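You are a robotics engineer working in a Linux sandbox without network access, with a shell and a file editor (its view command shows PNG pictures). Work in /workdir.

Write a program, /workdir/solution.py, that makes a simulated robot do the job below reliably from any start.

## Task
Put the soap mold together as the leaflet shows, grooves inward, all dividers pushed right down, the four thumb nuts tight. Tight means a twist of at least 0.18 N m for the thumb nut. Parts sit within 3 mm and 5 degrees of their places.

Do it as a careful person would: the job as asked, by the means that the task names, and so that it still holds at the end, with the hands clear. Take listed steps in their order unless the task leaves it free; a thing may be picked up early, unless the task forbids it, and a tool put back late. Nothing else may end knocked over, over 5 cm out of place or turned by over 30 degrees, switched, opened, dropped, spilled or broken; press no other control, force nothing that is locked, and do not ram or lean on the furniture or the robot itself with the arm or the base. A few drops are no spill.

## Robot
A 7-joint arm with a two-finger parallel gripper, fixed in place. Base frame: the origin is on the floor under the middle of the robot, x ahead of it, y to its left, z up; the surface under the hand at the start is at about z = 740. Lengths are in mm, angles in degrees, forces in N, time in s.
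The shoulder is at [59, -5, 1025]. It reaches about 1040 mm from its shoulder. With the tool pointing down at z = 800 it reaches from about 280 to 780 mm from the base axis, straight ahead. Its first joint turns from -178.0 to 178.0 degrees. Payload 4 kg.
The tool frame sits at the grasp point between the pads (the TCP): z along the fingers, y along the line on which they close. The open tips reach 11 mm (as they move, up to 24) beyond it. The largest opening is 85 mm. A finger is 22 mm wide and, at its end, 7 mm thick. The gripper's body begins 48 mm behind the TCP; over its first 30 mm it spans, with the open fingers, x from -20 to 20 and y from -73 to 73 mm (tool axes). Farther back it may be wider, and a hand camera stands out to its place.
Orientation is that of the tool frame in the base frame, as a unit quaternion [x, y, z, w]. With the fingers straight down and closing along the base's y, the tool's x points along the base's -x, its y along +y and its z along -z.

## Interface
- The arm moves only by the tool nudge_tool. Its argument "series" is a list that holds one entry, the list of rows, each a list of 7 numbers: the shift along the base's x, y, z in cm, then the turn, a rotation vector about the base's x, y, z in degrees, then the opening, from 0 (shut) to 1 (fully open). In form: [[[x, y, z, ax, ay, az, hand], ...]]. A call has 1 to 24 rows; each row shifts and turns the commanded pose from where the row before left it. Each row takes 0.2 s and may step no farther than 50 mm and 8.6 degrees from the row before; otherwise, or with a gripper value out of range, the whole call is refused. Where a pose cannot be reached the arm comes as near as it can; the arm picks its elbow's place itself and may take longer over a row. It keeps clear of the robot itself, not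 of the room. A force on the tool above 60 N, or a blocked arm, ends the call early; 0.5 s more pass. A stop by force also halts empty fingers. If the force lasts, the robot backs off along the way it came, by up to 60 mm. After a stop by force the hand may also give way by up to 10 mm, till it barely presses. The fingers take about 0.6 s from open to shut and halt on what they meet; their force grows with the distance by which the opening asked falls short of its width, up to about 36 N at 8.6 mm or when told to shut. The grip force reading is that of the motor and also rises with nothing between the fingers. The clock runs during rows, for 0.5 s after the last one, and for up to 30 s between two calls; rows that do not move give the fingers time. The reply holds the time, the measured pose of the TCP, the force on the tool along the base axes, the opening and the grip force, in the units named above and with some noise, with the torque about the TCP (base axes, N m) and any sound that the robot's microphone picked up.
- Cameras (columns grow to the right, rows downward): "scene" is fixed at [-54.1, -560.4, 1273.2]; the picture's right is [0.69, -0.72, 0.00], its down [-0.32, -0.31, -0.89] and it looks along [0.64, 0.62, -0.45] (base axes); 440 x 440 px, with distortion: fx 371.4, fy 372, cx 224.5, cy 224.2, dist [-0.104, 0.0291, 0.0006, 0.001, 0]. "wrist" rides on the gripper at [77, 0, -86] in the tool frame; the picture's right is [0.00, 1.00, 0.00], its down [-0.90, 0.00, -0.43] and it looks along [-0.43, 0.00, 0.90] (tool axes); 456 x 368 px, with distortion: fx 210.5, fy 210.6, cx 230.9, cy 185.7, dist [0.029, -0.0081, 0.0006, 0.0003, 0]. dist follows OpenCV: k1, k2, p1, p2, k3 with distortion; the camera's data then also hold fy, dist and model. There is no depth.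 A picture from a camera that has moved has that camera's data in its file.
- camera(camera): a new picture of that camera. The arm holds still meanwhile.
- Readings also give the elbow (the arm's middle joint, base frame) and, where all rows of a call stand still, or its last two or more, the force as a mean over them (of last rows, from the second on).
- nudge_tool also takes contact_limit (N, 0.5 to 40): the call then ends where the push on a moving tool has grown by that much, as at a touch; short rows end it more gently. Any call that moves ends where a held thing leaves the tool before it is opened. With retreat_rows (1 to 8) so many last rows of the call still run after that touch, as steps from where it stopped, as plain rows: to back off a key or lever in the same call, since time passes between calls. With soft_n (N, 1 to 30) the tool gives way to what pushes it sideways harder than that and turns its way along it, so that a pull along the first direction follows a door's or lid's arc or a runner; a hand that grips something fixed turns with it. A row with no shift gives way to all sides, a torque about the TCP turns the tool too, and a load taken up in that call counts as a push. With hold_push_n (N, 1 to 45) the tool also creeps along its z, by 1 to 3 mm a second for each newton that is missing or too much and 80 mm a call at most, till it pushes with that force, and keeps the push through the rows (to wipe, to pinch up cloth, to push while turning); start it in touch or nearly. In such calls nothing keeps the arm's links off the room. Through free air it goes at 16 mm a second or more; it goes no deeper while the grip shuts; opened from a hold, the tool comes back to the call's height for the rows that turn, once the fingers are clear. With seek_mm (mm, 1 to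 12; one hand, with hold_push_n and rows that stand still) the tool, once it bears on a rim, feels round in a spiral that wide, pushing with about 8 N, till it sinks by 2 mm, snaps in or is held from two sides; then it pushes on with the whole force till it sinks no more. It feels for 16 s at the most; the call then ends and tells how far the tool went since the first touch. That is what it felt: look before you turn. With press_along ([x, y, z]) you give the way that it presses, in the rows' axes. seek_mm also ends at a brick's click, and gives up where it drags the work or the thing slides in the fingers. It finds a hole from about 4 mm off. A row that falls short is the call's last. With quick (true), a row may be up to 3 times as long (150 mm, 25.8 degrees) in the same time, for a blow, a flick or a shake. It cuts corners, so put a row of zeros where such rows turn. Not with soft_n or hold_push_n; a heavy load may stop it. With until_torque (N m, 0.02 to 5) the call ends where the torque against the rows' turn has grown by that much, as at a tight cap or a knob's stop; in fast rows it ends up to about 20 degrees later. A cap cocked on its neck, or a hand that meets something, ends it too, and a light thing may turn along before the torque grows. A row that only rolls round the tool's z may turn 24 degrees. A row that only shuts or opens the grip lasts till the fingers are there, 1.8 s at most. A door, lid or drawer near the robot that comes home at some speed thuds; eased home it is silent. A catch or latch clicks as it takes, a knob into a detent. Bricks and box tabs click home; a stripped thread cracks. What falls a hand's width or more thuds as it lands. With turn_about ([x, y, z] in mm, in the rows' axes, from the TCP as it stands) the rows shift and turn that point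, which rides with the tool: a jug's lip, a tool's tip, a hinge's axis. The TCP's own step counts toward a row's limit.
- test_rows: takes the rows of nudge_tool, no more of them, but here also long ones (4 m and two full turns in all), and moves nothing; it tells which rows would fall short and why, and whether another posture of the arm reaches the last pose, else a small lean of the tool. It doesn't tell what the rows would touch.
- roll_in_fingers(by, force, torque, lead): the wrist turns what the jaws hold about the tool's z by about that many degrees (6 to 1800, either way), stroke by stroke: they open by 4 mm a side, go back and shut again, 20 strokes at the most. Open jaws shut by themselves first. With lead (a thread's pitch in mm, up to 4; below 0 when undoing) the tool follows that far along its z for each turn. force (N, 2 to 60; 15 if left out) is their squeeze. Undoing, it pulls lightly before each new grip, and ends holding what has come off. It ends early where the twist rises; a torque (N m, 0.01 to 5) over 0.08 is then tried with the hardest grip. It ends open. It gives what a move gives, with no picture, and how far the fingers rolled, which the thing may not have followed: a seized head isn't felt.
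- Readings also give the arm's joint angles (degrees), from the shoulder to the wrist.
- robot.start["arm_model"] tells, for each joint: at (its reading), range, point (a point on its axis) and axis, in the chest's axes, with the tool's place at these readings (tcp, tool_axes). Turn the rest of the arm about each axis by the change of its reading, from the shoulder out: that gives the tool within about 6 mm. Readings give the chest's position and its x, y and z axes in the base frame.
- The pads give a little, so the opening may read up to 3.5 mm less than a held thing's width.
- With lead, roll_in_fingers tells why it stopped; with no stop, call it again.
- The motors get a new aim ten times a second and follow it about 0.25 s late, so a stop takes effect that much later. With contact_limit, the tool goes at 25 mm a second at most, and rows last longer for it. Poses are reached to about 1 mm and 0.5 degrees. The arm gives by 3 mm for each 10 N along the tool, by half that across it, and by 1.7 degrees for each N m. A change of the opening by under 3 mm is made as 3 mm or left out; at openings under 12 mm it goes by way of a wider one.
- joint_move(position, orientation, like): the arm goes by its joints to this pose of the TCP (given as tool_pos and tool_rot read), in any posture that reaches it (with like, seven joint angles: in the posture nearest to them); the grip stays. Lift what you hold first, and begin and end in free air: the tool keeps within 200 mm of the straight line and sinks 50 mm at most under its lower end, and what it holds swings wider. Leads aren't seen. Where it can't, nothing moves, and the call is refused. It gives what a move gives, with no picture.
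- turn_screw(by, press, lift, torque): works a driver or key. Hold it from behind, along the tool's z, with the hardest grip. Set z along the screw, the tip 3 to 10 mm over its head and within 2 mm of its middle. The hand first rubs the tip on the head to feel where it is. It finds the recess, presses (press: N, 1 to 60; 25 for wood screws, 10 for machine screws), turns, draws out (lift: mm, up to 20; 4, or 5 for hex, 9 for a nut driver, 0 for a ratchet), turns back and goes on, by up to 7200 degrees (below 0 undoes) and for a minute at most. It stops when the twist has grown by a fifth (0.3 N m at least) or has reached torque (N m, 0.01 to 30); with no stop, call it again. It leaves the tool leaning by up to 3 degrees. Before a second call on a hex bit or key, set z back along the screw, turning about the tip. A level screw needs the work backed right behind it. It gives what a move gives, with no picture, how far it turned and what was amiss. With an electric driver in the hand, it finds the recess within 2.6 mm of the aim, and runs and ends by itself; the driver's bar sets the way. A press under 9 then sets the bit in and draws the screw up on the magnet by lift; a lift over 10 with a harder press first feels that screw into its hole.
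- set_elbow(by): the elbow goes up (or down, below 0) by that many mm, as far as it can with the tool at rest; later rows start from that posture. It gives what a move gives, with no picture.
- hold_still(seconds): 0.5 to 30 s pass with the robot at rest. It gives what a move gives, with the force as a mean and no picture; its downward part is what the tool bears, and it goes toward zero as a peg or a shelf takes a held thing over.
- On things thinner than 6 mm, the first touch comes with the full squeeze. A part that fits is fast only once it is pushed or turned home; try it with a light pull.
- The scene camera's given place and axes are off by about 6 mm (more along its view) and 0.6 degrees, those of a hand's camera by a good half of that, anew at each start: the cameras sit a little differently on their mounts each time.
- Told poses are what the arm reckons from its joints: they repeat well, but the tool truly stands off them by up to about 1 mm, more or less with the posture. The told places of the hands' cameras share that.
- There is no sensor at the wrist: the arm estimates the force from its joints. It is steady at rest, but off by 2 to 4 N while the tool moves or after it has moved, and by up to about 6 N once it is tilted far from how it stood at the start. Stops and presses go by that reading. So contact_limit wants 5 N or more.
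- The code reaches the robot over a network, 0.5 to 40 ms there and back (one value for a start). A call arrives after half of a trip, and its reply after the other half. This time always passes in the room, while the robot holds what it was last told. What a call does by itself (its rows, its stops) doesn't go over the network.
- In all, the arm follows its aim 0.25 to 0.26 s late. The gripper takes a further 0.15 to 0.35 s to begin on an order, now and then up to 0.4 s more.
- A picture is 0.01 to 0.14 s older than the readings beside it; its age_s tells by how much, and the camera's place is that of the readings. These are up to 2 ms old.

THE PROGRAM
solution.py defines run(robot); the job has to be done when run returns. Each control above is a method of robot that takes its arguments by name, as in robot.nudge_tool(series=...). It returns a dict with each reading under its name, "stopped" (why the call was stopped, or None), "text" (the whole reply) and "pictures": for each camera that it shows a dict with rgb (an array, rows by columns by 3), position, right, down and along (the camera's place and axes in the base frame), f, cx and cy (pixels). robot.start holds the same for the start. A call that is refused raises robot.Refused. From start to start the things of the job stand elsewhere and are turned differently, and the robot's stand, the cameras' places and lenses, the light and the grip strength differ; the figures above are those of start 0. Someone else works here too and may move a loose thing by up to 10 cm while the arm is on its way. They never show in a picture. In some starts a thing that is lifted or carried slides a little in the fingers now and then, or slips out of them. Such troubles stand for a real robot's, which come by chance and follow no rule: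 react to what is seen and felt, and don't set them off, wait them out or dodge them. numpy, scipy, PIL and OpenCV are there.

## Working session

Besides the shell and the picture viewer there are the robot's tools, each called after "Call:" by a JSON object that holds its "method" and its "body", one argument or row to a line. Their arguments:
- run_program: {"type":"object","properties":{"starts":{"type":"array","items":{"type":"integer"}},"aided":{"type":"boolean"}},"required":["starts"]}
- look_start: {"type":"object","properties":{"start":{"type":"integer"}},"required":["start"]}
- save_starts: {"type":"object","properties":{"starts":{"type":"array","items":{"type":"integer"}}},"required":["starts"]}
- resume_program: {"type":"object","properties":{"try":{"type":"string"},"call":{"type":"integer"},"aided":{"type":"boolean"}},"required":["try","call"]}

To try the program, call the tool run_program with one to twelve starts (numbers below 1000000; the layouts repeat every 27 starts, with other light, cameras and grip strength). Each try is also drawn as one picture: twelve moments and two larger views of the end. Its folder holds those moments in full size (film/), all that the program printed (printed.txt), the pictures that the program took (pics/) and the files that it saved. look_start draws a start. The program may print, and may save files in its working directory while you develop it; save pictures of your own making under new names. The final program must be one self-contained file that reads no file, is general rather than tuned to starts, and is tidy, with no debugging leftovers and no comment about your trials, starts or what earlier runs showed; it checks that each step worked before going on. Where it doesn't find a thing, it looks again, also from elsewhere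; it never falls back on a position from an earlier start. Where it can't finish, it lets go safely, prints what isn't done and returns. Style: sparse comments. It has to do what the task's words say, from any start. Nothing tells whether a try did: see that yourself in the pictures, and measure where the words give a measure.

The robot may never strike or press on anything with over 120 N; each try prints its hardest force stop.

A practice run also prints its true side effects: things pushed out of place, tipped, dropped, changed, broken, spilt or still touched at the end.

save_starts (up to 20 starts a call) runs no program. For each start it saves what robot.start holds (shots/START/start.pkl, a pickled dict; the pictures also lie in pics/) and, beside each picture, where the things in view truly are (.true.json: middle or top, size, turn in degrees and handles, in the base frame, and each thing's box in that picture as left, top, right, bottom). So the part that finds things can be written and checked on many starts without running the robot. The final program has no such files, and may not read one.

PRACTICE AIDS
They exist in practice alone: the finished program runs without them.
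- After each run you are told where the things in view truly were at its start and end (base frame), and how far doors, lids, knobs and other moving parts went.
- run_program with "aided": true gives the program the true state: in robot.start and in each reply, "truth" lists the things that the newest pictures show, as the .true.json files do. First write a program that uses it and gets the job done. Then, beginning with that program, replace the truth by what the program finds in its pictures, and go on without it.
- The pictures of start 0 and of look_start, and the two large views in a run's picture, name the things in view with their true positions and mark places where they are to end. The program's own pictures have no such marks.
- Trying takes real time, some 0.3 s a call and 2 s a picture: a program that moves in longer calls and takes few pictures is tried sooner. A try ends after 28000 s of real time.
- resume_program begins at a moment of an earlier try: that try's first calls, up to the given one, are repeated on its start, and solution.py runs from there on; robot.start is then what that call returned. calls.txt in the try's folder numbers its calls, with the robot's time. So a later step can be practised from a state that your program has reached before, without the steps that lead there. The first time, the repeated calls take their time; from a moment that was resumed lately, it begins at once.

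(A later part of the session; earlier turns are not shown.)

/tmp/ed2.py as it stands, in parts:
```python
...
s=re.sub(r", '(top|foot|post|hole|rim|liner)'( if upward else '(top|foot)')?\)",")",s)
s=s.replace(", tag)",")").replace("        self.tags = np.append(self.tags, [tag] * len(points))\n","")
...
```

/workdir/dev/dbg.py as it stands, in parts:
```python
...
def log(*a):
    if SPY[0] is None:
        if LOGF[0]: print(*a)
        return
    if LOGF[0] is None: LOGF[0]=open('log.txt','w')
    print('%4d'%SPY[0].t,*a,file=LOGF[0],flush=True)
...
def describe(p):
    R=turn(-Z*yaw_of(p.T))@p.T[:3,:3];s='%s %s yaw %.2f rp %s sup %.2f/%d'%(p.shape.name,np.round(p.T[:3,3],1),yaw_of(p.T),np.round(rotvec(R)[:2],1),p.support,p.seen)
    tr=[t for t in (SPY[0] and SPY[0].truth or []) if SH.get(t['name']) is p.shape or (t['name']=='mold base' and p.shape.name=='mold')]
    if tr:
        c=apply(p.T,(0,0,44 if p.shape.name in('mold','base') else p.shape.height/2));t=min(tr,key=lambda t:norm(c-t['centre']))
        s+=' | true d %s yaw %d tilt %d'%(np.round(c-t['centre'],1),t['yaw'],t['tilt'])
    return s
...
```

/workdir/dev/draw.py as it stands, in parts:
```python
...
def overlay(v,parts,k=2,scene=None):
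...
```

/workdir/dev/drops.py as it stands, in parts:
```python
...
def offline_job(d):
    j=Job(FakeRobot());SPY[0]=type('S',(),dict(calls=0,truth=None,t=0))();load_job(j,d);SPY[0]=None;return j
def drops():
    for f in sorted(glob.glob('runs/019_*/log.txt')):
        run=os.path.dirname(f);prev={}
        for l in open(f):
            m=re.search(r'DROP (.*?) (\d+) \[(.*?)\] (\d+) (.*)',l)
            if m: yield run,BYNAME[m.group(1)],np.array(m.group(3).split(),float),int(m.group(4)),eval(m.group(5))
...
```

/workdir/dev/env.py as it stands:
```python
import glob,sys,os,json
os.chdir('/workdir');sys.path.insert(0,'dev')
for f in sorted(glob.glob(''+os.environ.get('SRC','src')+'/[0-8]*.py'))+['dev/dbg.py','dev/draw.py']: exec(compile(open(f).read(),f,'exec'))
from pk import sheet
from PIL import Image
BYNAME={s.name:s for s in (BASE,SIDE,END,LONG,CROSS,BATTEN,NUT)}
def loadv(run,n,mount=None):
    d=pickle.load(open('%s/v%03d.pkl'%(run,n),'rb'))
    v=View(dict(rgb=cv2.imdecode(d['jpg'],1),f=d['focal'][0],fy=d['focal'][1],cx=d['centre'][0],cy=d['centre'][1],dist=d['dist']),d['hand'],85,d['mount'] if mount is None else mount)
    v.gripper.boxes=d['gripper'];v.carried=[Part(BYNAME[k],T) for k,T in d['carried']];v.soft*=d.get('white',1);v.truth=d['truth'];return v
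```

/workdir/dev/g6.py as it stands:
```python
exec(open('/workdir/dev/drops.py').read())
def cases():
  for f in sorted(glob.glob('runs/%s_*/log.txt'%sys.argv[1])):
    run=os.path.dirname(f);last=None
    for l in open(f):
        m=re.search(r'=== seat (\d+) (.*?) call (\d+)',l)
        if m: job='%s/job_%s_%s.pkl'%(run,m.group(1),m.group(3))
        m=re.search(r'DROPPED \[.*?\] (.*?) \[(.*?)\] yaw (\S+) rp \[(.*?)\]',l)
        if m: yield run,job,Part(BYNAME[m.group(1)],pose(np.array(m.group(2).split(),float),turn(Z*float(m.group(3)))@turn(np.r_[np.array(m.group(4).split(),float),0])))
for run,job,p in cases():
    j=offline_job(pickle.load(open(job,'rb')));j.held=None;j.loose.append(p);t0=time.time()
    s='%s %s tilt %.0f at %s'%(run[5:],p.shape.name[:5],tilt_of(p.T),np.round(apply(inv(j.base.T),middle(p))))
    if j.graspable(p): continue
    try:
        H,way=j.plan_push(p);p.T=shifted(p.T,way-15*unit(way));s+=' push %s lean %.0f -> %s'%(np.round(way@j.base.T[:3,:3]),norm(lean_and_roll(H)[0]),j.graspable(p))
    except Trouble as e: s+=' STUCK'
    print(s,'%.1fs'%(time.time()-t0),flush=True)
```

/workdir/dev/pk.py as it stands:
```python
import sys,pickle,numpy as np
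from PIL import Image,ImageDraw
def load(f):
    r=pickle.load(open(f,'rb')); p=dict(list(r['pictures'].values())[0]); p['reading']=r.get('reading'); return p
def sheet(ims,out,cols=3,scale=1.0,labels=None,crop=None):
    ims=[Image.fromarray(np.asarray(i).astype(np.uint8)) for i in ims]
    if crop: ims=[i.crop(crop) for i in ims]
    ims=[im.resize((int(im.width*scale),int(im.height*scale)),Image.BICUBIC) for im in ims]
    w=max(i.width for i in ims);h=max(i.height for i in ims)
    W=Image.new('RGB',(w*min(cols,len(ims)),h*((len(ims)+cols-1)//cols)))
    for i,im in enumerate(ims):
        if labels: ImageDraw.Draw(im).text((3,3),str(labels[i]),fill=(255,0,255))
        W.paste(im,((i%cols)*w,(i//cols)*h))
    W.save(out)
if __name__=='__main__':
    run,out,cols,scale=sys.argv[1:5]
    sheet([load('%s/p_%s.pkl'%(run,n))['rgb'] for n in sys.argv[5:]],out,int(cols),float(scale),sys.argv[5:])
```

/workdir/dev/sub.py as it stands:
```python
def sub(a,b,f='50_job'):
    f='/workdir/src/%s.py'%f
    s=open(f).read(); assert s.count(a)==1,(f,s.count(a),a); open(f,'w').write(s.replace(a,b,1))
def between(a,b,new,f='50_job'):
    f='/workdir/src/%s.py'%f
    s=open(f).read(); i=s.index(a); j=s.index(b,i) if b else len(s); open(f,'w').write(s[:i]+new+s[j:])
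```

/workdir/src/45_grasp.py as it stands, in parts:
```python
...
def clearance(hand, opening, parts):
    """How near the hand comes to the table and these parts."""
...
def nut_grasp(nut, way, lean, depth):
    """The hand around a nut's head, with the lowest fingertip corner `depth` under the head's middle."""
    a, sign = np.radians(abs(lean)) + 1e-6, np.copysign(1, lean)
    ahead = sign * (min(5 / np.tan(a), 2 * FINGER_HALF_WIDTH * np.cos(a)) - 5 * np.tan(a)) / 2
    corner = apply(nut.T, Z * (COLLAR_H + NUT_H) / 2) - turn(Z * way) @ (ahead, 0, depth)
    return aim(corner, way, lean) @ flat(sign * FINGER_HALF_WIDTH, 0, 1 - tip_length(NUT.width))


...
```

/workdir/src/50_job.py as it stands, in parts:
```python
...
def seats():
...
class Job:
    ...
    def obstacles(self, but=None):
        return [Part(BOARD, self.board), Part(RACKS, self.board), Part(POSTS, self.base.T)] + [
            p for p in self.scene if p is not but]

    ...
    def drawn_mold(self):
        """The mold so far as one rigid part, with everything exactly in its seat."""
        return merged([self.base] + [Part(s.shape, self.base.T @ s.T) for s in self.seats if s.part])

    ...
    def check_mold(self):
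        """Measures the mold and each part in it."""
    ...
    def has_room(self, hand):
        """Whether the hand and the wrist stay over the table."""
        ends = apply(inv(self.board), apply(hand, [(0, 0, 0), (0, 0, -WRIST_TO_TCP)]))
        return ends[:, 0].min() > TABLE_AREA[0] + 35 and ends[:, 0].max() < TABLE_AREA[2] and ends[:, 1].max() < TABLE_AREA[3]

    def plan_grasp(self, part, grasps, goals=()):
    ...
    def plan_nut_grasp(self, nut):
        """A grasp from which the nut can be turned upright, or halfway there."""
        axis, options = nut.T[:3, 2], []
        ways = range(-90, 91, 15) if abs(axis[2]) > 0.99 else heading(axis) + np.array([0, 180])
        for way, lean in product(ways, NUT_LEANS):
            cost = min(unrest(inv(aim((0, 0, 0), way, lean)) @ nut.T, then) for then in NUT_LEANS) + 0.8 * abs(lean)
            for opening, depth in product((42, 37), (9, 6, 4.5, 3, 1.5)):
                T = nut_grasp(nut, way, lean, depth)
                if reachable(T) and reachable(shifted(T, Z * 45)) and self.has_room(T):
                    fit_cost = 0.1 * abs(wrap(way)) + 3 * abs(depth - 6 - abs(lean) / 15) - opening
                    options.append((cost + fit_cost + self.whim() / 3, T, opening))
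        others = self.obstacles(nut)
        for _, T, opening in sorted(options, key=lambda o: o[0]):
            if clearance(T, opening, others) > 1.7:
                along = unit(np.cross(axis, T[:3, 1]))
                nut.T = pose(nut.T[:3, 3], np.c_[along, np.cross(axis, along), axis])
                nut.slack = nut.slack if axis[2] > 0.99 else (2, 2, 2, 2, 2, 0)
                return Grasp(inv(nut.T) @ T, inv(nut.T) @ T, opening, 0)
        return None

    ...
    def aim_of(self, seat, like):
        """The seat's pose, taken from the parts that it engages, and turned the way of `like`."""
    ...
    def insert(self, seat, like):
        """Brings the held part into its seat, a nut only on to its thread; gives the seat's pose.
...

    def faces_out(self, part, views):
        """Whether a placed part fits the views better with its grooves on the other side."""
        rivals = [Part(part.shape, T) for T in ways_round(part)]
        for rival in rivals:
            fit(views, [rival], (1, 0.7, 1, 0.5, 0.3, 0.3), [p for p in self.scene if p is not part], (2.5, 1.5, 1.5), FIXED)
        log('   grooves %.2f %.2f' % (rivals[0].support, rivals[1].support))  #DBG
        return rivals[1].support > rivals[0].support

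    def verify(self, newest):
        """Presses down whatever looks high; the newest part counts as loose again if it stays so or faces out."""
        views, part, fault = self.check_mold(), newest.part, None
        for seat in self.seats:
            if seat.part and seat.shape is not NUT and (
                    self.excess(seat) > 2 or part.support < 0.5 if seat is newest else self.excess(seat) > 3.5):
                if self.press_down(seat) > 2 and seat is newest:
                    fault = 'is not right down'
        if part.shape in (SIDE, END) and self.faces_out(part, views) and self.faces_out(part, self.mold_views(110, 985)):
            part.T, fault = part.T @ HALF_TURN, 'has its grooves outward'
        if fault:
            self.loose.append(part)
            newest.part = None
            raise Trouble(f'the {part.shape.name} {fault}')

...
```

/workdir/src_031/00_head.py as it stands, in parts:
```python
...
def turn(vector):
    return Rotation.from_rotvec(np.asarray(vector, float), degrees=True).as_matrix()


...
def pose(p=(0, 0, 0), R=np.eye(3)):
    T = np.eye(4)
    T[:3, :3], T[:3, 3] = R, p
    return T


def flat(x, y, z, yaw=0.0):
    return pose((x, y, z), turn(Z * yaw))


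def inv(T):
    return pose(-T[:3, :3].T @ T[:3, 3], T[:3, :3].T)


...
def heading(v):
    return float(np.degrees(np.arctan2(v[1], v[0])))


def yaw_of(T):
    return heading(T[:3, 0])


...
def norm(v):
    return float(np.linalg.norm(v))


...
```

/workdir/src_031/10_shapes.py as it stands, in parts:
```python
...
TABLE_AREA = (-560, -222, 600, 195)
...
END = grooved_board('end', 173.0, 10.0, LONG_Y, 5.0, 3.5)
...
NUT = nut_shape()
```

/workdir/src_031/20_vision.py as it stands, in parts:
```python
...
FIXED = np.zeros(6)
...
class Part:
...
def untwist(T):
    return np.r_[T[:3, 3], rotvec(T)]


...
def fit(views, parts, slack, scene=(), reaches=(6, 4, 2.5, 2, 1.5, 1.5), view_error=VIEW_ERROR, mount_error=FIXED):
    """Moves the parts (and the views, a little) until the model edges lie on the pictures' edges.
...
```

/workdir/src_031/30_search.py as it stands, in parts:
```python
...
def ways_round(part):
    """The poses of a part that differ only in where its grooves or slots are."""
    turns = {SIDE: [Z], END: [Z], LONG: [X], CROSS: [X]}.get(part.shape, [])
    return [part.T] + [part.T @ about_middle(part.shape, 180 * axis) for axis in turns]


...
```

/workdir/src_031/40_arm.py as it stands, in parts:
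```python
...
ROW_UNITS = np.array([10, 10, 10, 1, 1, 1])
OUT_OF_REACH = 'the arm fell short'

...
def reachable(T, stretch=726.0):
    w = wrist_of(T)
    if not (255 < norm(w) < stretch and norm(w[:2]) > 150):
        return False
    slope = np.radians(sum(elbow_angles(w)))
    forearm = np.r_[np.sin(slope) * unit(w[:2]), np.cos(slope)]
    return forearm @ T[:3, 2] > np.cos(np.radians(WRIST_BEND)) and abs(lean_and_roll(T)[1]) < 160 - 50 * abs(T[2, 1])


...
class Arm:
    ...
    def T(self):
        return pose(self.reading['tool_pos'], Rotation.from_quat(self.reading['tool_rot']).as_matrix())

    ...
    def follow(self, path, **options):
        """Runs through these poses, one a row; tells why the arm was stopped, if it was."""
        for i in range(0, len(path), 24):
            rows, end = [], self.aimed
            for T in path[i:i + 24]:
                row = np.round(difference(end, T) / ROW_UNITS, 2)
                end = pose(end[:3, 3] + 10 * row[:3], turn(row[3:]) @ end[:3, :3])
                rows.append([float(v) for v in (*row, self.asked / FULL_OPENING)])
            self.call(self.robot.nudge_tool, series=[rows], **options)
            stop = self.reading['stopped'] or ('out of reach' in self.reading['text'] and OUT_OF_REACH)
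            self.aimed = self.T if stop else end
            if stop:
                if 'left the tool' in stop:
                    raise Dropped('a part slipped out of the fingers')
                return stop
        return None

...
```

```bash
cd /workdir; cat dev/draw.py dev/vw.py; grep "calibrate\|^ *[0-9]* base " runs/031_start35/log.txt | cut -c1-190; for d in runs/031_start*; do echo $d $(grep -h "^ *[0-9]* base " $d/log.txt | sed 's/.*sup//') "| low supports:" $(grep -h " high " $d/log.txt | tr ' ' '\n' | grep / | awk -F/ '{n++; s+=$2; if($2<0.55)k++} END{printf "%d/%d mean %.2f",k,n,s/n}'); done
```

```text
np.set_printoptions(precision=2,suppress=True,linewidth=200)
def show(p,tag=''):
    R=turn(-Z*yaw_of(p.T))@p.T[:3,:3]
    print(tag,p.shape.name,p.T[:3,3],'yaw %.2f'%yaw_of(p.T),'rp',rotvec(R)[:2],'sup %.2f/%d'%(p.support,p.seen),'sd',p.spread)
def overlay(v,parts,k=2,scene=None):
    im=cv2.resize(np.clip(255*(v.rgb/255)**.8,0,255).astype(np.uint8),None,fx=k,fy=k,interpolation=cv2.INTER_CUBIC)
    for p in parts:
        _,_,uv,n=v.outline(p,scene or parts)
        if not len(uv): continue
        o,s=v.edges(uv,n,1.5)
        for q,a,b in zip(uv,o,s):
            cv2.circle(im,tuple(int(x) for x in np.round(((q+.5)*k-.5)*16)),16,(0,255,0) if abs(a)<.75 and b>.8 else (255,0,255),-1,cv2.LINE_AA,4)
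    return im
import sys,pickle,cv2,glob
sys.path.insert(0,'/workdir/dev')
from pk import sheet
# vw.py cols scale run:n,n,n ...
ims=[];lab=[]
for a in sys.argv[3:]:
    r,ns=a.split(':');r=glob.glob('/workdir/runs/*'+r)[0]
    for n in ns.split(','): ims.append(cv2.imdecode(pickle.load(open('%s/v%03d.pkl'%(r,int(n)),'rb'))['jpg'],1));lab.append(r.split('/')[-1]+' '+n)
sheet(ims,'/workdir/v/a.png',int(sys.argv[1]),float(sys.argv[2]),lab)
  25    calibrate base [651.   96.3 749.1] yaw -89.91 rp [ 0. -0.] sup 0.61/2186 1.959330920503768 [0.82 0.64 0.65 0.61 0.62 0.62 0.68]
  25    calibrate base [654.9 110.3 749. ] yaw -89.97 rp [-0. -0.] sup 0.11/2229 1.302672711120335 [0.83 0.64 0.47 0.6  0.62 0.11 0.66]
  25    calibrate base [651.   96.3 749.1] yaw -89.92 rp [ 0. -0.] sup 0.61/2186 1.9557236121171466 [0.82 0.64 0.65 0.61 0.62 0.62 0.68]
  25    calibrate base [650.3  96.7 749.1] yaw -89.87 rp [-0. -0.] sup 0.47/2180 1.8034849666572512 [0.84 0.65 0.64 0.64 0.65 0.47 0.66]
  25    calibrate base [643.  105.1 748.9] yaw -89.84 rp [-0. -0.] sup 0.35/2087 1.6190238044445198 [0.83 0.67 0.35 0.59 0.54 0.44 0.75]
  25    calibrate base [651.   96.3 749.1] yaw -89.92 rp [ 0. -0.] sup 0.61/2186 1.9497286079819736 [0.82 0.64 0.65 0.61 0.61 0.61 0.68]
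  25    calibrate base [658.5 105.1 749.1] yaw -89.95 rp [-0.  -0.1] sup 0.37/2270 1.6450721620451099 [0.82 0.67 0.59 0.59 0.62 0.37 0.65]
  25    calibrate base [658.5 105.2 749.1] yaw -89.97 rp [-0.  -0.1] sup 0.35/2271 1.6278938903478433 [0.82 0.68 0.58 0.59 0.62 0.35 0.64]
  25    calibrate base [651.9  97.  749. ] yaw -89.89 rp [ 0. -0.] sup 0.35/2194 1.629501858907918 [0.83 0.65 0.35 0.6  0.65 0.63 0.67]
  25    calibrate base [651.   96.3 749.1] yaw -89.90 rp [-0. -0.] sup 0.62/2186 1.976750874287881 [0.82 0.64 0.65 0.62 0.64 0.63 0.68]
  25    calibrate base [651.   96.3 749.1] yaw -89.90 rp [-0. -0.] sup 0.62/2186 1.976750874287881 [0.82 0.64 0.65 0.62 0.64 0.63 0.68]
  25    calibrate base [651.   96.3 749.1] yaw -89.90 rp [ 0. -0.] sup 0.62/2186 1.972863799104871 [0.82 0.64 0.65 0.62 0.62 0.63 0.68]
  25 base base [651.   96.3 749.1] yaw -89.90 rp [-0. -0.] sup 0.62/2186 mount [ 4.03 -0.92 -0.47 -0.39  0.54 -0.19]
runs/031_start35 0.62/2186 mount [ 4.03 -0.92 -0.47 -0.39 0.54 -0.19] | low supports: 11/202 mean 0.76
runs/031_start36 0.65/2048 mount [-1.36 2.82 4.67 0.01 0.04 -0. ] | low supports: 1/180 mean 0.86
runs/031_start37 0.66/2070 mount [-0.51 -2.82 4.98 0.21 0.26 -0.08] | low supports: 14/182 mean 0.82
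runs/031_start38 0.61/2069 mount [-2.04 -0.73 -1.8 -0.51 0.46 -0.02] | low supports: 8/182 mean 0.79
runs/031_start39 0.61/2126 mount [-3.87 -0.51 -5.07 0.06 0.13 0.15] | low supports: 3/207 mean 0.78
runs/031_start40 0.63/2150 mount [ 1.32 -1.7 -1.19 0.27 0.08 -0.1 ] | low supports: 14/196 mean 0.77
runs/031_start41 0.70/2131 mount [ 2.01 -2.09 1.27 0.04 -0.2 0.02] | low supports: 3/192 mean 0.85
runs/031_start42 0.67/2037 mount [ 4.89 1.89 1.31 -0.27 -0.08 -0.13] | low supports: 7/182 mean 0.85
runs/031_start43 0.60/2052 mount [-1.97 1.95 -7.48 -0.21 0.14 0.1 ] | low supports: 4/199 mean 0.81
runs/031_start44 0.67/2118 mount [ 4.07 2.02 -5.43 0.07 0.04 -0.01] | low supports: 7/180 mean 0.86
runs/031_start45 0.69/2098 mount [-0.73 -1.31 3.92 -0.56 0.19 -0.08] | low supports: 28/182 mean 0.77
runs/031_start46 0.74/2156 mount [-0.61 -1.19 -9.19 -0.31 0.09 -0.34] | low supports: 6/187 mean 0.86
```

```bash
cd /workdir; cat > dev/h1.py <<'E'
exec(open('/workdir/dev/drops.py').read())
run='runs/031_start35'
j=offline_job(pickle.load(open(run+'/job_3_213.pkl','rb')))
seat=j.seats[3];seat.part=Part(END,j.aim_of(seat,j.base.T@seat.T));j.loose=[p for p in j.loose if p.shape is not END]
LOGF[0]=True
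ims=[]
for ns in ((54,55),(56,57)):
    views=[loadv(run,n) for n in ns]
    j.mold_views=lambda *a:views
    j.check_mold()
    for p in j.placed: print(describe(p))
    j.faces_out(seat.part,views)
    ims+=[overlay(v,[j.base]+j.placed,2) for v in views]
sheet(ims,'v/a.png',2,1)
E
python3 dev/h1.py
```

```text
  track mold [635.4  97.6 749. ] yaw -89.72 rp [ 0.  -0.1] sup 0.62/1845 moved [-0.82  0.03  0.01  0.01 -0.1  -0.04]
   base base [634.8  97.2 749.1] yaw -89.66 rp [0. 0.] sup 0.82/263
   high 1.2/0.41 0.2/0.85 -0.4/0.82 0.6/0.61
side [543.5  97.2 768.1] yaw -89.56 rp [-0.3 -0.1] sup 0.41/355
side [728.1  98.1 766.9] yaw 90.25 rp [-0.9  0.1] sup 0.85/376
end [633.5 213.1 766.3] yaw 179.99 rp [ 0.1 -0.2] sup 0.82/272
end [635.9 -17.4 767.6] yaw 0.08 rp [-0.2  0.1] sup 0.61/338
   grooves 0.59 0.66
  track mold [635.2  97.7 749.1] yaw -89.75 rp [-0.  -0.1] sup 0.75/1181 moved [-0.56  0.36  0.08 -0.   -0.09 -0.09]
   base base [635.4  97.6 749. ] yaw -89.84 rp [0. 0.] sup 0.83/210
   high 0.6/0.62 0.9/0.93 1.1/0.75 0.2/0.75
side [543.2  97.9 766.7] yaw -89.70 rp [2.  0.4] sup 0.62/279
side [726.8  98.2 767.8] yaw 90.37 rp [-0.2 -0. ] sup 0.93/328
end [634.6 212.4 767.6] yaw 179.92 rp [0.8 0.3] sup 0.75/135
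end [634.4 -17.5 767.2] yaw 0.08 rp [-0.5  0. ] sup 0.75/159
   grooves 0.89 0.73
```

View /workdir/v/a.png

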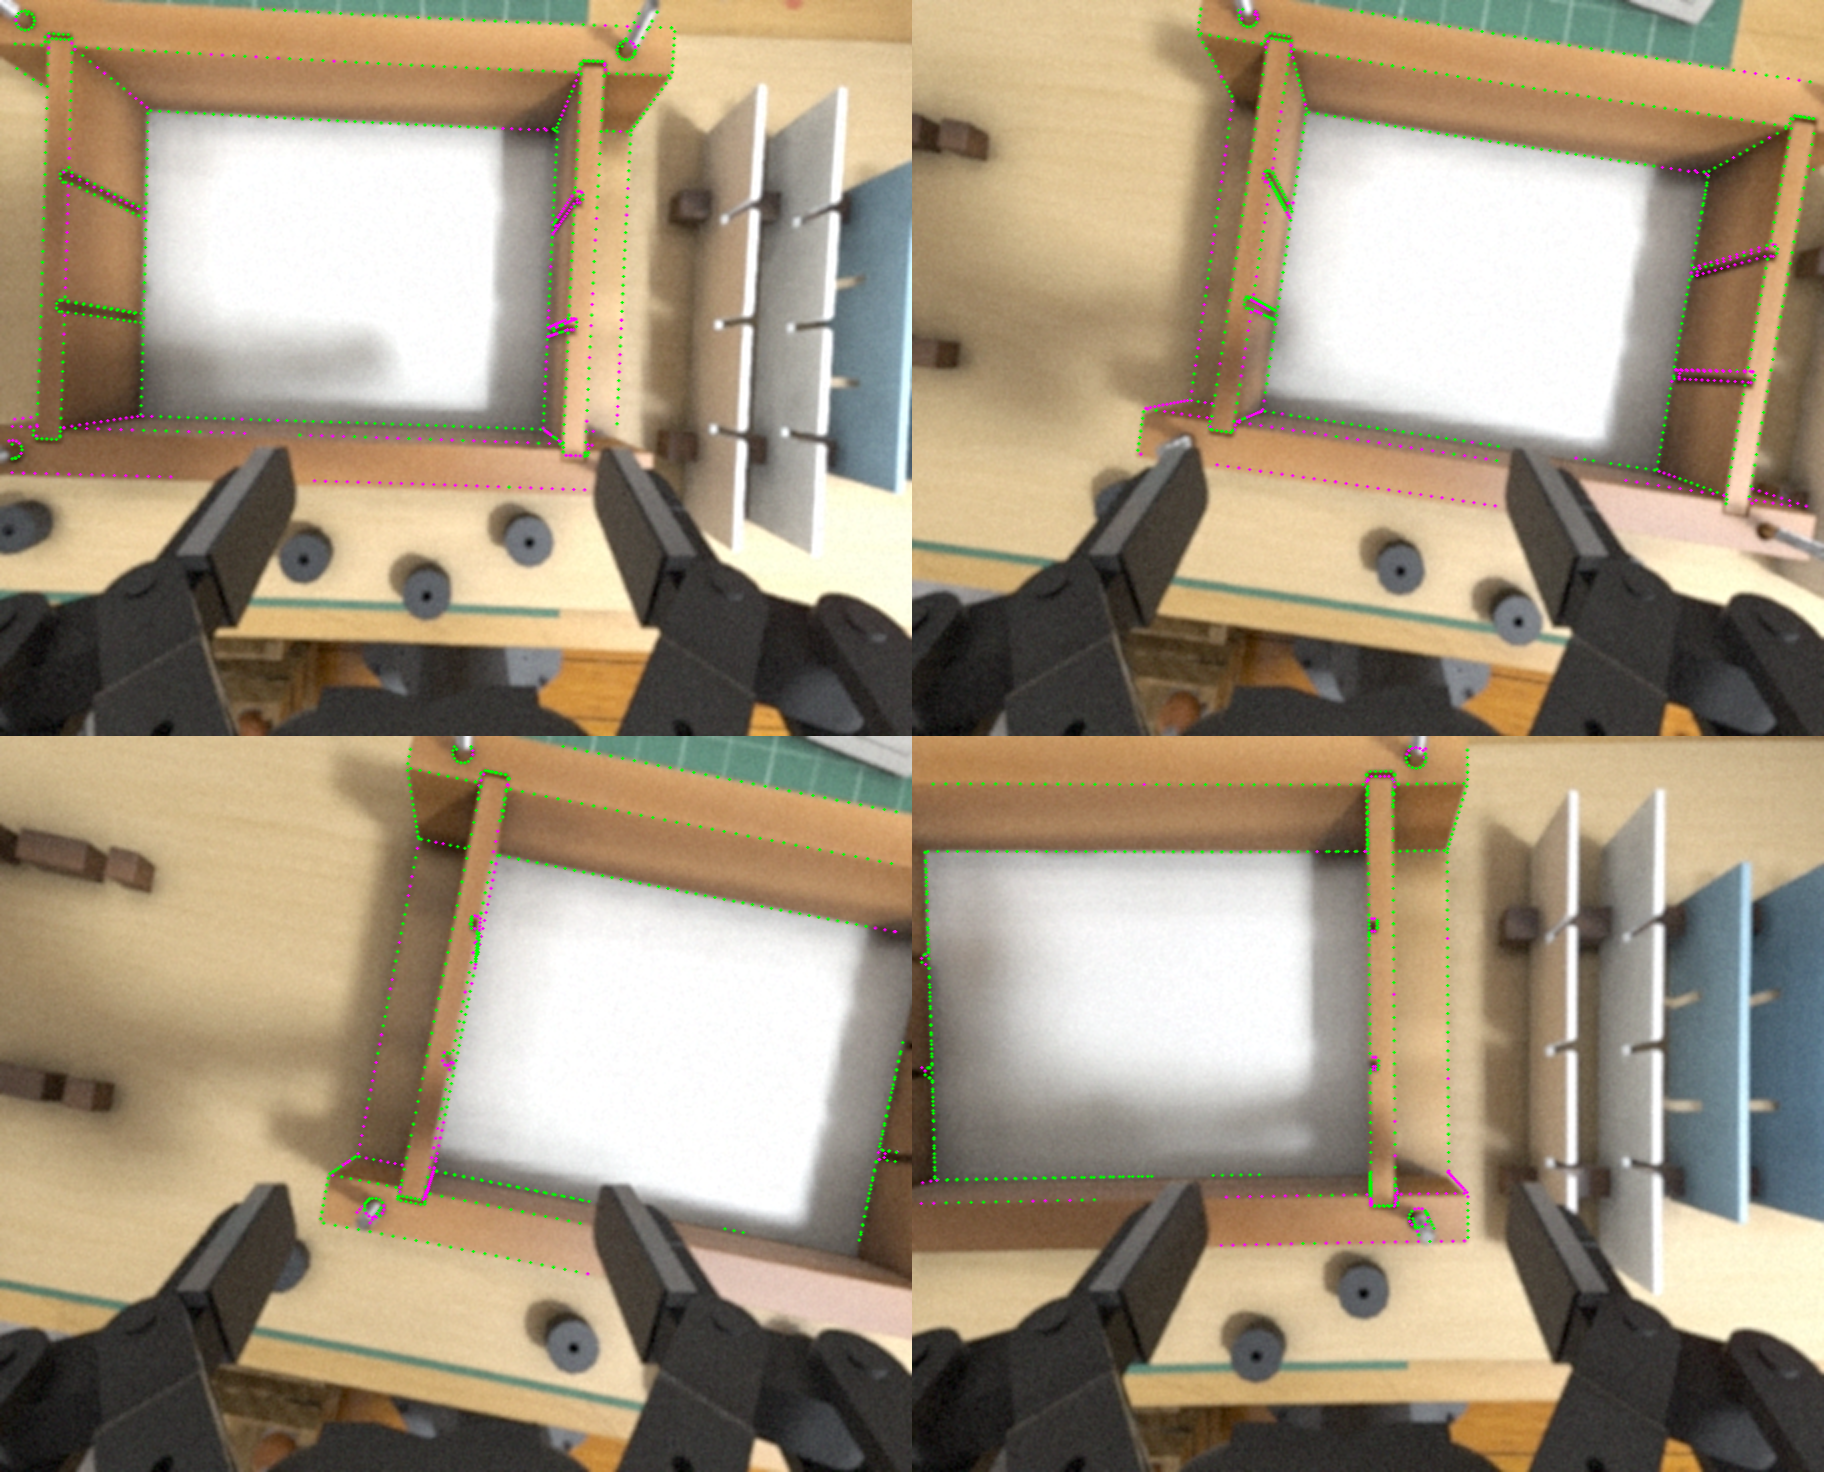

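```bash
cd /workdir; cat > dev/h2.py <<'E'
exec(open('/workdir/dev/drops.py').read())
for k in sys.argv[1:]:
    run='runs/031_start'+k
    L=open(run+'/log.txt').read().split('\n');vs=[];groups=[];job=None
    for l in L:
        m=re.search(r'view (\d+) call',l)
        if m: vs.append(int(m.group(1)))
        m=re.search(r'=== seat (\d+) (.*?) call (\d+)',l)
        if m and ' grooves' in prev+' ' or m and ' high' in prev: groups.append((vs[-2:],'%s/job_%s_%s.pkl'%(run,m.group(1),m.group(3))))
        prev=l
    out=[]
    for ns,job in groups[3:11]:
        j=offline_job(pickle.load(open(job,'rb')));mount=j.arm.mount.copy()
        views=[loadv(run,n,mount) for n in ns];mold=j.drawn_mold()
        fit(views,[mold],(5,5,.1,.05,.05,2),j.loose,(4,2.5,1.5,1.5));s0=mold.support
        views=[loadv(run,n,mount) for n in ns];mold=j.drawn_mold()
        fit(views,[mold],(5,5,.1,.05,.05,2),j.loose,(5,4,3,2.5,1.5,1.5),mount_error=(2,2,2,.4,.4,.4))
        d=untwist(inv(j.arm.mount)@mount);out.append(d)
        print(k,ns,'%.2f -> %.2f'%(s0,mold.support),d)
E
python3 dev/h2.py 35 45 36
```

```text
35 [56, 57] 0.73 -> 0.77 [ 1.09 -1.88  1.8  -0.29 -0.54 -0.45]
35 [68, 69] 0.61 -> 0.65 [ 0.59 -0.21  1.06 -0.12  0.27 -0.47]
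35 [78, 79] 0.59 -> 0.57 [ 0.27 -1.1   0.93 -0.65 -0.32 -0.  ]
35 [88, 89] 0.66 -> 0.66 [ 0.   -0.48  0.51 -0.39  0.01 -0.09]
35 [94, 95] 0.60 -> 0.60 [ 0.45 -1.11  0.   -0.23 -0.37 -0.12]
35 [100, 101] 0.63 -> 0.64 [ 0.5  -0.05  0.14 -0.05 -0.54 -0.17]
35 [106, 107] 0.67 -> 0.66 [ 0.27 -0.5   0.39 -0.16 -0.3  -0.07]
35 [112, 113] 0.54 -> 0.53 [ 0.41 -0.12  1.12 -0.26 -0.15 -0.25]
45 [41, 42] 0.67 -> 0.69 [ 0.39 -2.18  0.81 -0.76  0.01 -0.13]
45 [47, 48] 0.70 -> 0.73 [ 0.25 -1.43  1.3  -0.48  0.09 -0.14]
45 [53, 54] 0.69 -> 0.69 [-0.35  0.38  1.47 -0.3   0.19  0.01]
45 [59, 60] 0.63 -> 0.65 [-0.24  0.02  1.02 -0.3   0.27 -0.08]
45 [65, 66] 0.64 -> 0.64 [ 0.47 -0.64 -0.06  0.27 -0.11 -0.22]
45 [71, 72] 0.68 -> 0.68 [ 0.59 -1.07 -0.19  0.22 -0.3  -0.14]
45 [77, 78] 0.66 -> 0.67 [ 0.08  0.52  0.66  0.14  0.22 -0.19]
45 [83, 84] 0.52 -> 0.64 [-0.83 -0.37  0.61  0.22  0.01  0.66]
36 [37, 38] 0.78 -> 0.78 [-0.09 -0.56  0.94  0.16  0.08  0.01]
36 [43, 44] 0.79 -> 0.78 [-0.07 -1.36  0.76  0.17  0.18  0.05]
36 [49, 50] 0.77 -> 0.78 [-0.31  0.41  0.88  0.55  0.28  0.03]
36 [55, 56] 0.73 -> 0.71 [-0.45  0.94  1.24  0.76  0.24  0.13]
36 [61, 62] 0.70 -> 0.69 [ 0.32 -1.35  0.35  0.04 -0.37  0.08]
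36 [67, 68] 0.70 -> 0.70 [ 0.32 -0.44  0.3   0.24 -0.53  0.05]
36 [73, 74] 0.68 -> 0.70 [ 0.1   0.19  0.78  0.39 -0.32  0.04]
36 [79, 80] 0.73 -> 0.74 [ 0.23 -0.47  0.5   0.57 -0.09 -0.06]
```

```bash
cd /workdir; python3 - <<'E'
import sys; sys.path.insert(0,'dev')
from sub import *
between('    def faces_out(','    def verify(','''    def faces_out(self, part, views):
        """Whether a placed part fits the views clearly better with its grooves on the other side."""
        rivals = [Part(part.shape, T @ flat(x, 0, 0)) for T in ways_round(part) for x in (0, -1.5, 1.5)]
        for rival in rivals:
            fit(views, [rival], (1, 0.7, 1, 0.5, 0.3, 0.3), [p for p in self.scene if p is not part], (2.5, 1.5, 1.5), FIXED)
        inward, outward = np.reshape([p.support for p in rivals], (2, -1)).max(1)
        log('   grooves %.2f %.2f' % (inward, outward))  #DBG
        return outward > inward + 0.04

''')
sub("OUT_OF_REACH = 'the arm fell short'","OUT_OF_REACH, LEANT = 'out of reach', 'leant on'",'40_arm')
sub("""            stop = self.reading['stopped'] or ('out of reach' in self.reading['text'] and OUT_OF_REACH)
""","""            stop = self.reading['stopped'] or next((s for s in (LEANT, OUT_OF_REACH) if s in self.reading['text']), None)
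""",'40_arm')
sub("""        return ends[:, 0].min() > TABLE_AREA[0] + 35 and ends[:, 0].max() < TABLE_AREA[2] and ends[:, 1].max() < TABLE_AREA[3]
""","""        return (ends[:, 0] - (35, 55)).min() > TABLE_AREA[0] and (ends[:, :2] < TABLE_AREA[2:]).all()
""")
E
python3 dev/h1.py | grep grooves; awk '$1>=120 && $1<=176' runs/031_start35/log.txt | grep -v "feel\|step\|sink\|press" | cut -c1-190; grep -h "out of reach" runs/*/log.txt | cut -c1-200 | sed 's/^ *[0-9]* *//' | sed 's/[0-9.]\+/N/g' | sort | uniq -c
```

```text
   grooves 0.83 0.66
   grooves 0.89 0.75
 121       view 19 call 68
 122       view 20 call 70
 122   track mold [650.9  97.  749.2] yaw -90.03 rp [-0.  -0.1] sup 0.73/1017 moved [-0.71 -0.09  0.07 -0.   -0.06 -0.13]
 122    base base [650.9  96.9 749.1] yaw -89.85 rp [-0.  0.] sup 0.64/552
 122    high 0.2/0.84
 122    grooves 0.83 0.72
 122 === seat 1 side call 70 [12.2, 27.1, -9.1, 110.3, 26.0, 20.2, -34.0]
 122 pull 20
 125       view 21 call 72
 127       view 22 call 74
 127   near nut [516.9 250.5 749. ] yaw 0.00 rp [-0. -0.] sup 0.86/85
 127   level nut [516.9 250.5 749. ] yaw 0.00 rp [-0. -0.] sup 0.84/86 0.3
 127   READY nut [516.9 250.5 749. ] yaw 0.00 rp [-0. -0.] sup 0.84/86 (array([   0.  ,   -0.  ,   25.53, -180.  ,   -0.  ,    0.  ]), 42, 0) False
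 130       view 23 call 76
 130   above nut [517.5 250.3 749.2] yaw 0.02 rp [-0.  0.] sup 0.80/58
 130   found nut [517.2 250.3 748.8] yaw 0.00 rp [-0. -0.] sup 0.82/145
 135   gripped [516.7 250.9 774.4] err [-0.54  0.6   0.02] [0.23 0.   0.11] F [0.7, 1.5, 2.2] [-0.15, 0.17, 0.13] w 26.1 23.2 
 137   lay nut 0.004792642299788205 180.0
 141   laid down [485.5 276.5 773.8] err [-0.41  0.14 -0.75] [0.   0.   0.01] F [-1.2, 2.3, 2.7] [-0.43, -0.1, 0.15] w 26.1 23.7 stopped in row 8: the force on the tool changed by as much as
 147       view 24 call 87
 149       view 25 call 89
 149   near nut [513.3 187.5 749. ] yaw 0.00 rp [0. 0.] sup 0.88/91
 149   level nut [513.3 187.6 749. ] yaw 0.00 rp [ 0. -0.] sup 0.87/86 0.3
 149   READY nut [513.3 187.6 749. ] yaw 0.00 rp [ 0. -0.] sup 0.87/86 (array([  0.  ,   0.  ,  25.53, 180.  ,  -0.  ,  -0.  ]), 42, 0) False
 152       view 26 call 91
 152   above nut [513.5 187.3 749. ] yaw 0.04 rp [-0.  0.] sup 0.84/57
 152   found nut [513.4 187.3 749. ] yaw 0.00 rp [-0. -0.] sup 0.87/149
 157   gripped [513.  187.7 774.3] err [-0.42  0.4  -0.2 ] [-0.22  0.23 -0.11] F [0.1, 2.0, 3.2] [-0.17, 0.06, 0.1] w 0.0 19.3 
 160 RETRY the fingers did not get hold of the nut 
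 160 === seat 1 side call 96 [15.5, 40.2, -10.8, 94.7, 9.8, 46.1, -30.8]
 165       view 27 call 100
 166       view 28 call 102
 166   track mold [650.6  97.6 749.1] yaw -90.06 rp [-0.  -0.1] sup 0.74/1013 moved [-0.67 -0.27  0.07 -0.01 -0.09 -0.21]
 166    base base [650.5  97.4 749.1] yaw -89.93 rp [-0.  0.] sup 0.65/549
 166    high 0.6/0.90
 166 pull 20
 169       view 29 call 104
 171       view 30 call 106
 171   near nut [507.  169.5 762.4] yaw 134.24 rp [ 0.6 90. ] sup 0.16/95
 171     cand nut [506.5 100.8 749.1] yaw 0.00 rp [-0. -0.] sup 0.69/107
 171     cand nut [389.9 210.  746.2] yaw 90.20 rp [-10.3  40.4] sup 0.55/77
 171     cand nut [384.3 109.9 755. ] yaw -180.00 rp [180.  -0.] sup 0.29/103
 171     cand nut [390.4 151.1 753.4] yaw -123.01 rp [-126.4    3.3] sup 0.33/138
 174       view 31 call 108
 175       view 32 call 110
 175   near nut [507.2 101.4 748.9] yaw -0.00 rp [ 0. -0.] sup 0.81/90
 175   level nut [507.1 101.5 749. ] yaw -0.00 rp [-0. -0.] sup 0.84/90 0.3
 175   READY nut [507.1 101.5 749. ] yaw 0.00 rp [-0. -0.] sup 0.84/90 (array([   0.  ,   -0.  ,   25.53, -180.  ,   -0.  ,    0.  ]), 42, 0) False
      1 RETRY the mold stands out of reach
      1 TEXT out of reach, approached as far as the arm can: row N (row N: joint N at its end (N is at the shoulder); short by N mm and N degrees)
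      8 TEXT out of reach, approached as far as the arm can: row N (row N: joint N, N at its end (N is at the shoulder); short by N mm and N degrees)
      3 TROUBLE the mold has been moved out of reach
      1 TROUBLE the mold stands out of reach
```

```bash
cd /workdir; grep -v "view\|TEXT taken" runs/031_start40/log.txt | awk '$1>=1400 && $1<=1500' | grep -v "track\|   base\|feel" | cut -c1-190 | head -40; grep -h "RETRY" runs/031_*/log.txt runs/024_*/log.txt | sed 's/^ *[0-9]* *//' | cut -c1-80 | sort | uniq -c | sort -rn
```

```text
1408   roll 720 720.0 None [697.9 182.8 849.7] -1.124261965291936 [14.9, 59.6, -3.1, 45.0, 2.9, 76.0, -2.4]
1431   cinch 7 [27.7, 27.7, 27.7, 27.7, 27.7, 28.1, 28.1, 27.7, 27.1, 26.4, 26.1, 26.1, 26.1, 26.1, 26.4, 26.7, 27.1, 27.7, 28.1, 28.1, 27.7, 27.1, 26.4, 26.1] yaw None
1432   screwed 0.0 True
1437    high -0.3/0.79 0.7/0.79 0.7/0.74 -0.3/0.79 -0.9/0.87 0.4/0.86 0.3/0.68 0.2/0.83 0.3/0.81 0.5/0.75 -0.2/0.80 0.6/0.69 -0.1/0.42 0.4/0.68
1437 === seat 14 nut call 686 [-3.7, 19.9, -3.0, 123.0, 3.3, 12.2, -2.1]
1443   near nut [387.6 -36.7 742.7] yaw 179.04 rp [ 4.6 21.6] sup 0.86/127
1443   level nut [386.7 -36.1 741.5] yaw 178.79 rp [ 1.2 17.1] sup 0.98/120 3
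1443   READY nut [386.7 -36.1 741.5] yaw 178.79 rp [ 1.2 17.1] sup 0.98/120 None False
1443 RETRY the nut lies where the fingers cannot get at it 
1443 === seat 14 nut call 690 [-13.5, 8.0, 4.2, 131.8, -2.3, 35.5, 11.6]
1449    high 0.1/0.84 0.7/0.75 0.1/0.75 0.7/0.60 -0.9/0.84 -0.5/0.91 -0.1/0.71 -0.2/0.83 0.0/0.85 0.4/0.76 -0.6/0.68 0.3/0.68 -0.1/0.35 0.4/0.74
1455   near nut [387.7 -35.8 742.6] yaw 179.84 rp [ 0.6 18.7] sup 0.95/121
1455   level nut [387.4 -35.6 742.1] yaw 179.84 rp [-0.3 16.9] sup 0.94/118 3
1455   plan [ 5.95  0.   29.15 -0.   16.93 -0.  ] 42
1458   above nut [387.  -35.8 742.3] yaw 0.74 rp [ -0.  -16.9] sup 0.92/67
1458   found nut [387.1 -35.8 742.7] yaw 0.72 rp [ -0.1 -16.4] sup 0.94/186
1463   gripped [383.8 -35.7 772.7] err [-0.76  0.1   0.32] [-0.24 -0.16 -0.11] F [-0.4, 1.8, 4.5] [-0.16, 0.12, 0.05] w 26.7 36.6 
1464   lay nut 1.7696220381340158 165.0
1469   laid down [428.9 -34.3 779. ] err [-0.71 -0.07 -0.06] [-0.08 -0.05  0.33] F [-1.8, 3.3, 0.9] [-0.27, -0.04, 0.05] w 26.7 36.9 stopped in row 8: the force on the tool changed by as muc
1476   near nut [424.4 -34.3 749.1] yaw 0.00 rp [0. 0.] sup 0.97/88
1476   level nut [424.5 -34.3 749.1] yaw 0.00 rp [0. 0.] sup 0.97/88 0.3
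1476   plan [-0.    0.   25.53 -0.   -0.    0.  ] 42
1479   above nut [424.5 -34.  748.9] yaw 0.01 rp [-0. -0.] sup 0.91/66
1479   found nut [424.5 -34.  748.9] yaw 0.00 rp [ 0. -0.] sup 0.94/154
1484   gripped [424.8 -34.  774.6] err [0.28 0.02 0.15] [-0.    0.12 -0.34] F [-2.0, 2.1, 2.9] [-0.13, -0.19, 0.0] w 26.7 37.1 
1488    true None mine [554.06 -77.46 857.01]
1488   stayed mold [605.1  52.8 749. ] yaw -90.21 rp [0.  0.1] sup 0.81/475 moved [-0.85  0.46 -0.01  0.01  0.06  0.02]
1492    settle [-1.01 -0.34  0.52 -0.22 -0.02  0.07] slid -0.4 F [-4.9  3.4 13.1]
     16 RETRY a part slipped out of the fingers 
      8 RETRY the mold is not in sight 
      7 RETRY the cross divider lies where the fingers cannot get at it 
      5 RETRY the side is not where it was 
      4 RETRY the fingers did not get hold of the batten 
      3 RETRY the fingers did not get hold of the side 
      3 RETRY the fingers did not get hold of the nut 
      2 RETRY the fingers did not get hold of the cross divider 
      1 RETRY the nut lies where the fingers cannot get at it 
      1 RETRY the end has its grooves outward 
```

```bash
cd /workdir; cat > dev/h3.py <<'E'
exec(open('/workdir/dev/drops.py').read())
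run='runs/031_start40'
j=offline_job(pickle.load(open(run+'/job_14_686.pkl','rb')))
print([describe(p) for p in j.loose], j.board[:3,3], yaw_of(j.board))
for p0,yaw,rp in (([386.7,-36.1,741.5],178.79,[1.2,17.1]),([387.4,-35.6,742.1],179.84,[-0.3,16.9])):
    nut=Part(NUT,pose(p0,turn(Z*yaw)@turn([*rp,0])));j.loose=[nut]
    axis=nut.T[:3,2];others=j.obstacles(nut)
    for way in heading(axis)+np.array([0,180]):
        for lean in (0,15,30):
            print(round(way),lean,[(bool(reachable(T)),round(clearance(T,42,others),1)) for T in (nut_grasp(nut,way,lean,d) for d in (9,6,4.5,3,1.5))])
    print(j.plan_nut_grasp(nut) is not None)
E
python3 dev/h3.py
```

```text
['nut [389.7 -35.7 745.4] yaw 179.84 rp [ 1.8 35.3] sup 0.00/0'] [565.1   45.57 749.  ] -90.08666392682618
175 0 [(False, np.float64(0.0)), (False, np.float64(0.0)), (False, np.float64(0.0)), (False, np.float64(0.1)), (False, np.float64(1.6))]
175 15 [(False, np.float64(0.0)), (False, np.float64(0.0)), (False, np.float64(0.0)), (False, np.float64(0.1)), (False, np.float64(1.6))]
175 30 [(False, np.float64(1.3)), (False, np.float64(2.8)), (False, np.float64(3.5)), (False, np.float64(4.3)), (False, np.float64(5.0))]
355 0 [(True, np.float64(0.0)), (True, np.float64(0.0)), (True, np.float64(0.0)), (True, np.float64(0.1)), (True, np.float64(1.6))]
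355 15 [(False, np.float64(0.0)), (False, np.float64(1.8)), (False, np.float64(3.2)), (False, np.float64(4.7)), (False, np.float64(6.1))]
355 30 [(False, np.float64(0.9)), (False, np.float64(3.5)), (False, np.float64(4.8)), (False, np.float64(6.1)), (False, np.float64(7.4))]
False
-179 0 [(False, np.float64(0.0)), (False, np.float64(0.0)), (False, np.float64(0.0)), (False, np.float64(0.8)), (False, np.float64(2.3))]
-179 15 [(False, np.float64(0.0)), (False, np.float64(0.3)), (False, np.float64(0.7)), (False, np.float64(1.1)), (False, np.float64(2.4))]
-179 30 [(False, np.float64(2.7)), (False, np.float64(4.2)), (False, np.float64(5.0)), (False, np.float64(5.7)), (False, np.float64(6.5))]
1 0 [(True, np.float64(0.0)), (True, np.float64(0.0)), (True, np.float64(0.0)), (True, np.float64(0.8)), (True, np.float64(2.3))]
1 15 [(False, np.float64(0.0)), (False, np.float64(2.7)), (False, np.float64(4.1)), (False, np.float64(5.6)), (False, np.float64(7.0))]
1 30 [(False, np.float64(2.1)), (False, np.float64(4.7)), (False, np.float64(6.0)), (False, np.float64(7.3)), (False, np.float64(8.6))]
True
```

```bash
cd /workdir; sed -i 's/for lean in (0,15,30):/for lean in (0,15,-15,-28):/' dev/h3.py; python3 dev/h3.py | sed 's/np.float64//g' | head -11; grep -n "plan_push" -A3 src/50_job.py | head; python3 - <<'E'
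import pickle
d=pickle.load(open('/workdir/shots/0/start.pkl','rb'))
for j in d['arm_model']['joints'] if 'joints' in d['arm_model'] else d['arm_model']: print(j)
E
```

```text
['nut [389.7 -35.7 745.4] yaw 179.84 rp [ 1.8 35.3] sup 0.00/0'] [565.1   45.57 749.  ] -90.08666392682618
175 0 [(False, (0.0)), (False, (0.0)), (False, (0.0)), (False, (0.1)), (False, (1.6))]
175 15 [(False, (0.0)), (False, (0.0)), (False, (0.0)), (False, (0.1)), (False, (1.6))]
175 -15 [(False, (0.0)), (False, (1.8)), (False, (3.2)), (False, (4.7)), (False, (6.1))]
175 -28 [(False, (0.6)), (False, (3.3)), (False, (4.6)), (False, (5.9)), (False, (7.2))]
355 0 [(True, (0.0)), (True, (0.0)), (True, (0.0)), (True, (0.1)), (True, (1.6))]
355 15 [(False, (0.0)), (False, (1.8)), (False, (3.2)), (False, (4.7)), (False, (6.1))]
355 -15 [(True, (0.0)), (True, (0.0)), (True, (0.0)), (True, (0.1)), (True, (1.6))]
355 -28 [(True, (0.0)), (True, (0.0)), (True, (0.0)), (True, (0.0)), (True, (0.0))]
False
-179 0 [(False, (0.0)), (False, (0.0)), (False, (0.0)), (False, (0.8)), (False, (2.3))]
489:    def plan_push(self, part):
490-        """The shut hand behind the part, and the shift that brings the part to where it can be grasped."""
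491-        others, start, options = self.obstacles(part), part.T, []
492-        for angle, aside in product(range(0, 360, 45 if part.shape is NUT else 90), (0, 0.35, -0.35)):
--
518:        arm, (T, way) = self.arm, self.plan_push(part)
519-        arm.asked = 0.0
520-        self.go(shifted(T, Z * 45))
521-        log('  PUSH', describe(part), way, untwist(T))  #DBG
at
range
point
axis
slides
tcp
tool_axes
```

```bash
cd /workdir; python3 - <<'E'
import sys; sys.path.insert(0,'dev')
from sub import *
sub("255 < norm(w) < stretch","245 < norm(w) < stretch",'40_arm')
sub("""        for _, T, opening in sorted(options, key=lambda o: o[0]):
            if clearance(T, opening, others) > 1.7:
""","""        for room, (_, T, opening) in product((1.7, 0.7), sorted(options, key=lambda o: o[0])):
            if clearance(T, opening, others) > room:
""")
E
python3 dev/h3.py | grep -E "^(True|False)"; python3 -c "
import pickle
d=pickle.load(open('/workdir/shots/0/start.pkl','rb')); print(d['arm_model']['range'])"; ls runs | cut -d_ -f1 | sort | uniq -c | tail -14; (time python3 dev/g6.py '02[0-4]') 2>&1 | tail -30
```

```text
True
True
[[-175.0, 175.0], [-126.0, 126.0], [-175.0, 175.0], [2.0, 145.0], [-175.0, 175.0], [-117.0, 117.0], [-175.0, 175.0]]
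     12 019
      6 020
      8 021
      6 022
      5 023
     12 024
      1 025
      1 026
      1 027
      1 028
      1 029
      1 030
     12 031
      1 032
021_start1 cross tilt 0 at [-9.  3. 22.] STUCK 1.4s
021_start12 long  tilt 90 at [   9. -142.    2.] push [-90.  -9.   0.] lean 0 -> True 3.5s
021_start3 end tilt 87 at [-176.   -6.    4.] push [  1. 115.   0.] lean 0 -> False 1.5s
021_start4 cross tilt 92 at [179. -37.  16.] push [ 2. 30.  0.] lean 0 -> True 2.5s

real	0m12.005s
user	0m12.168s
sys	0m0.032s
```

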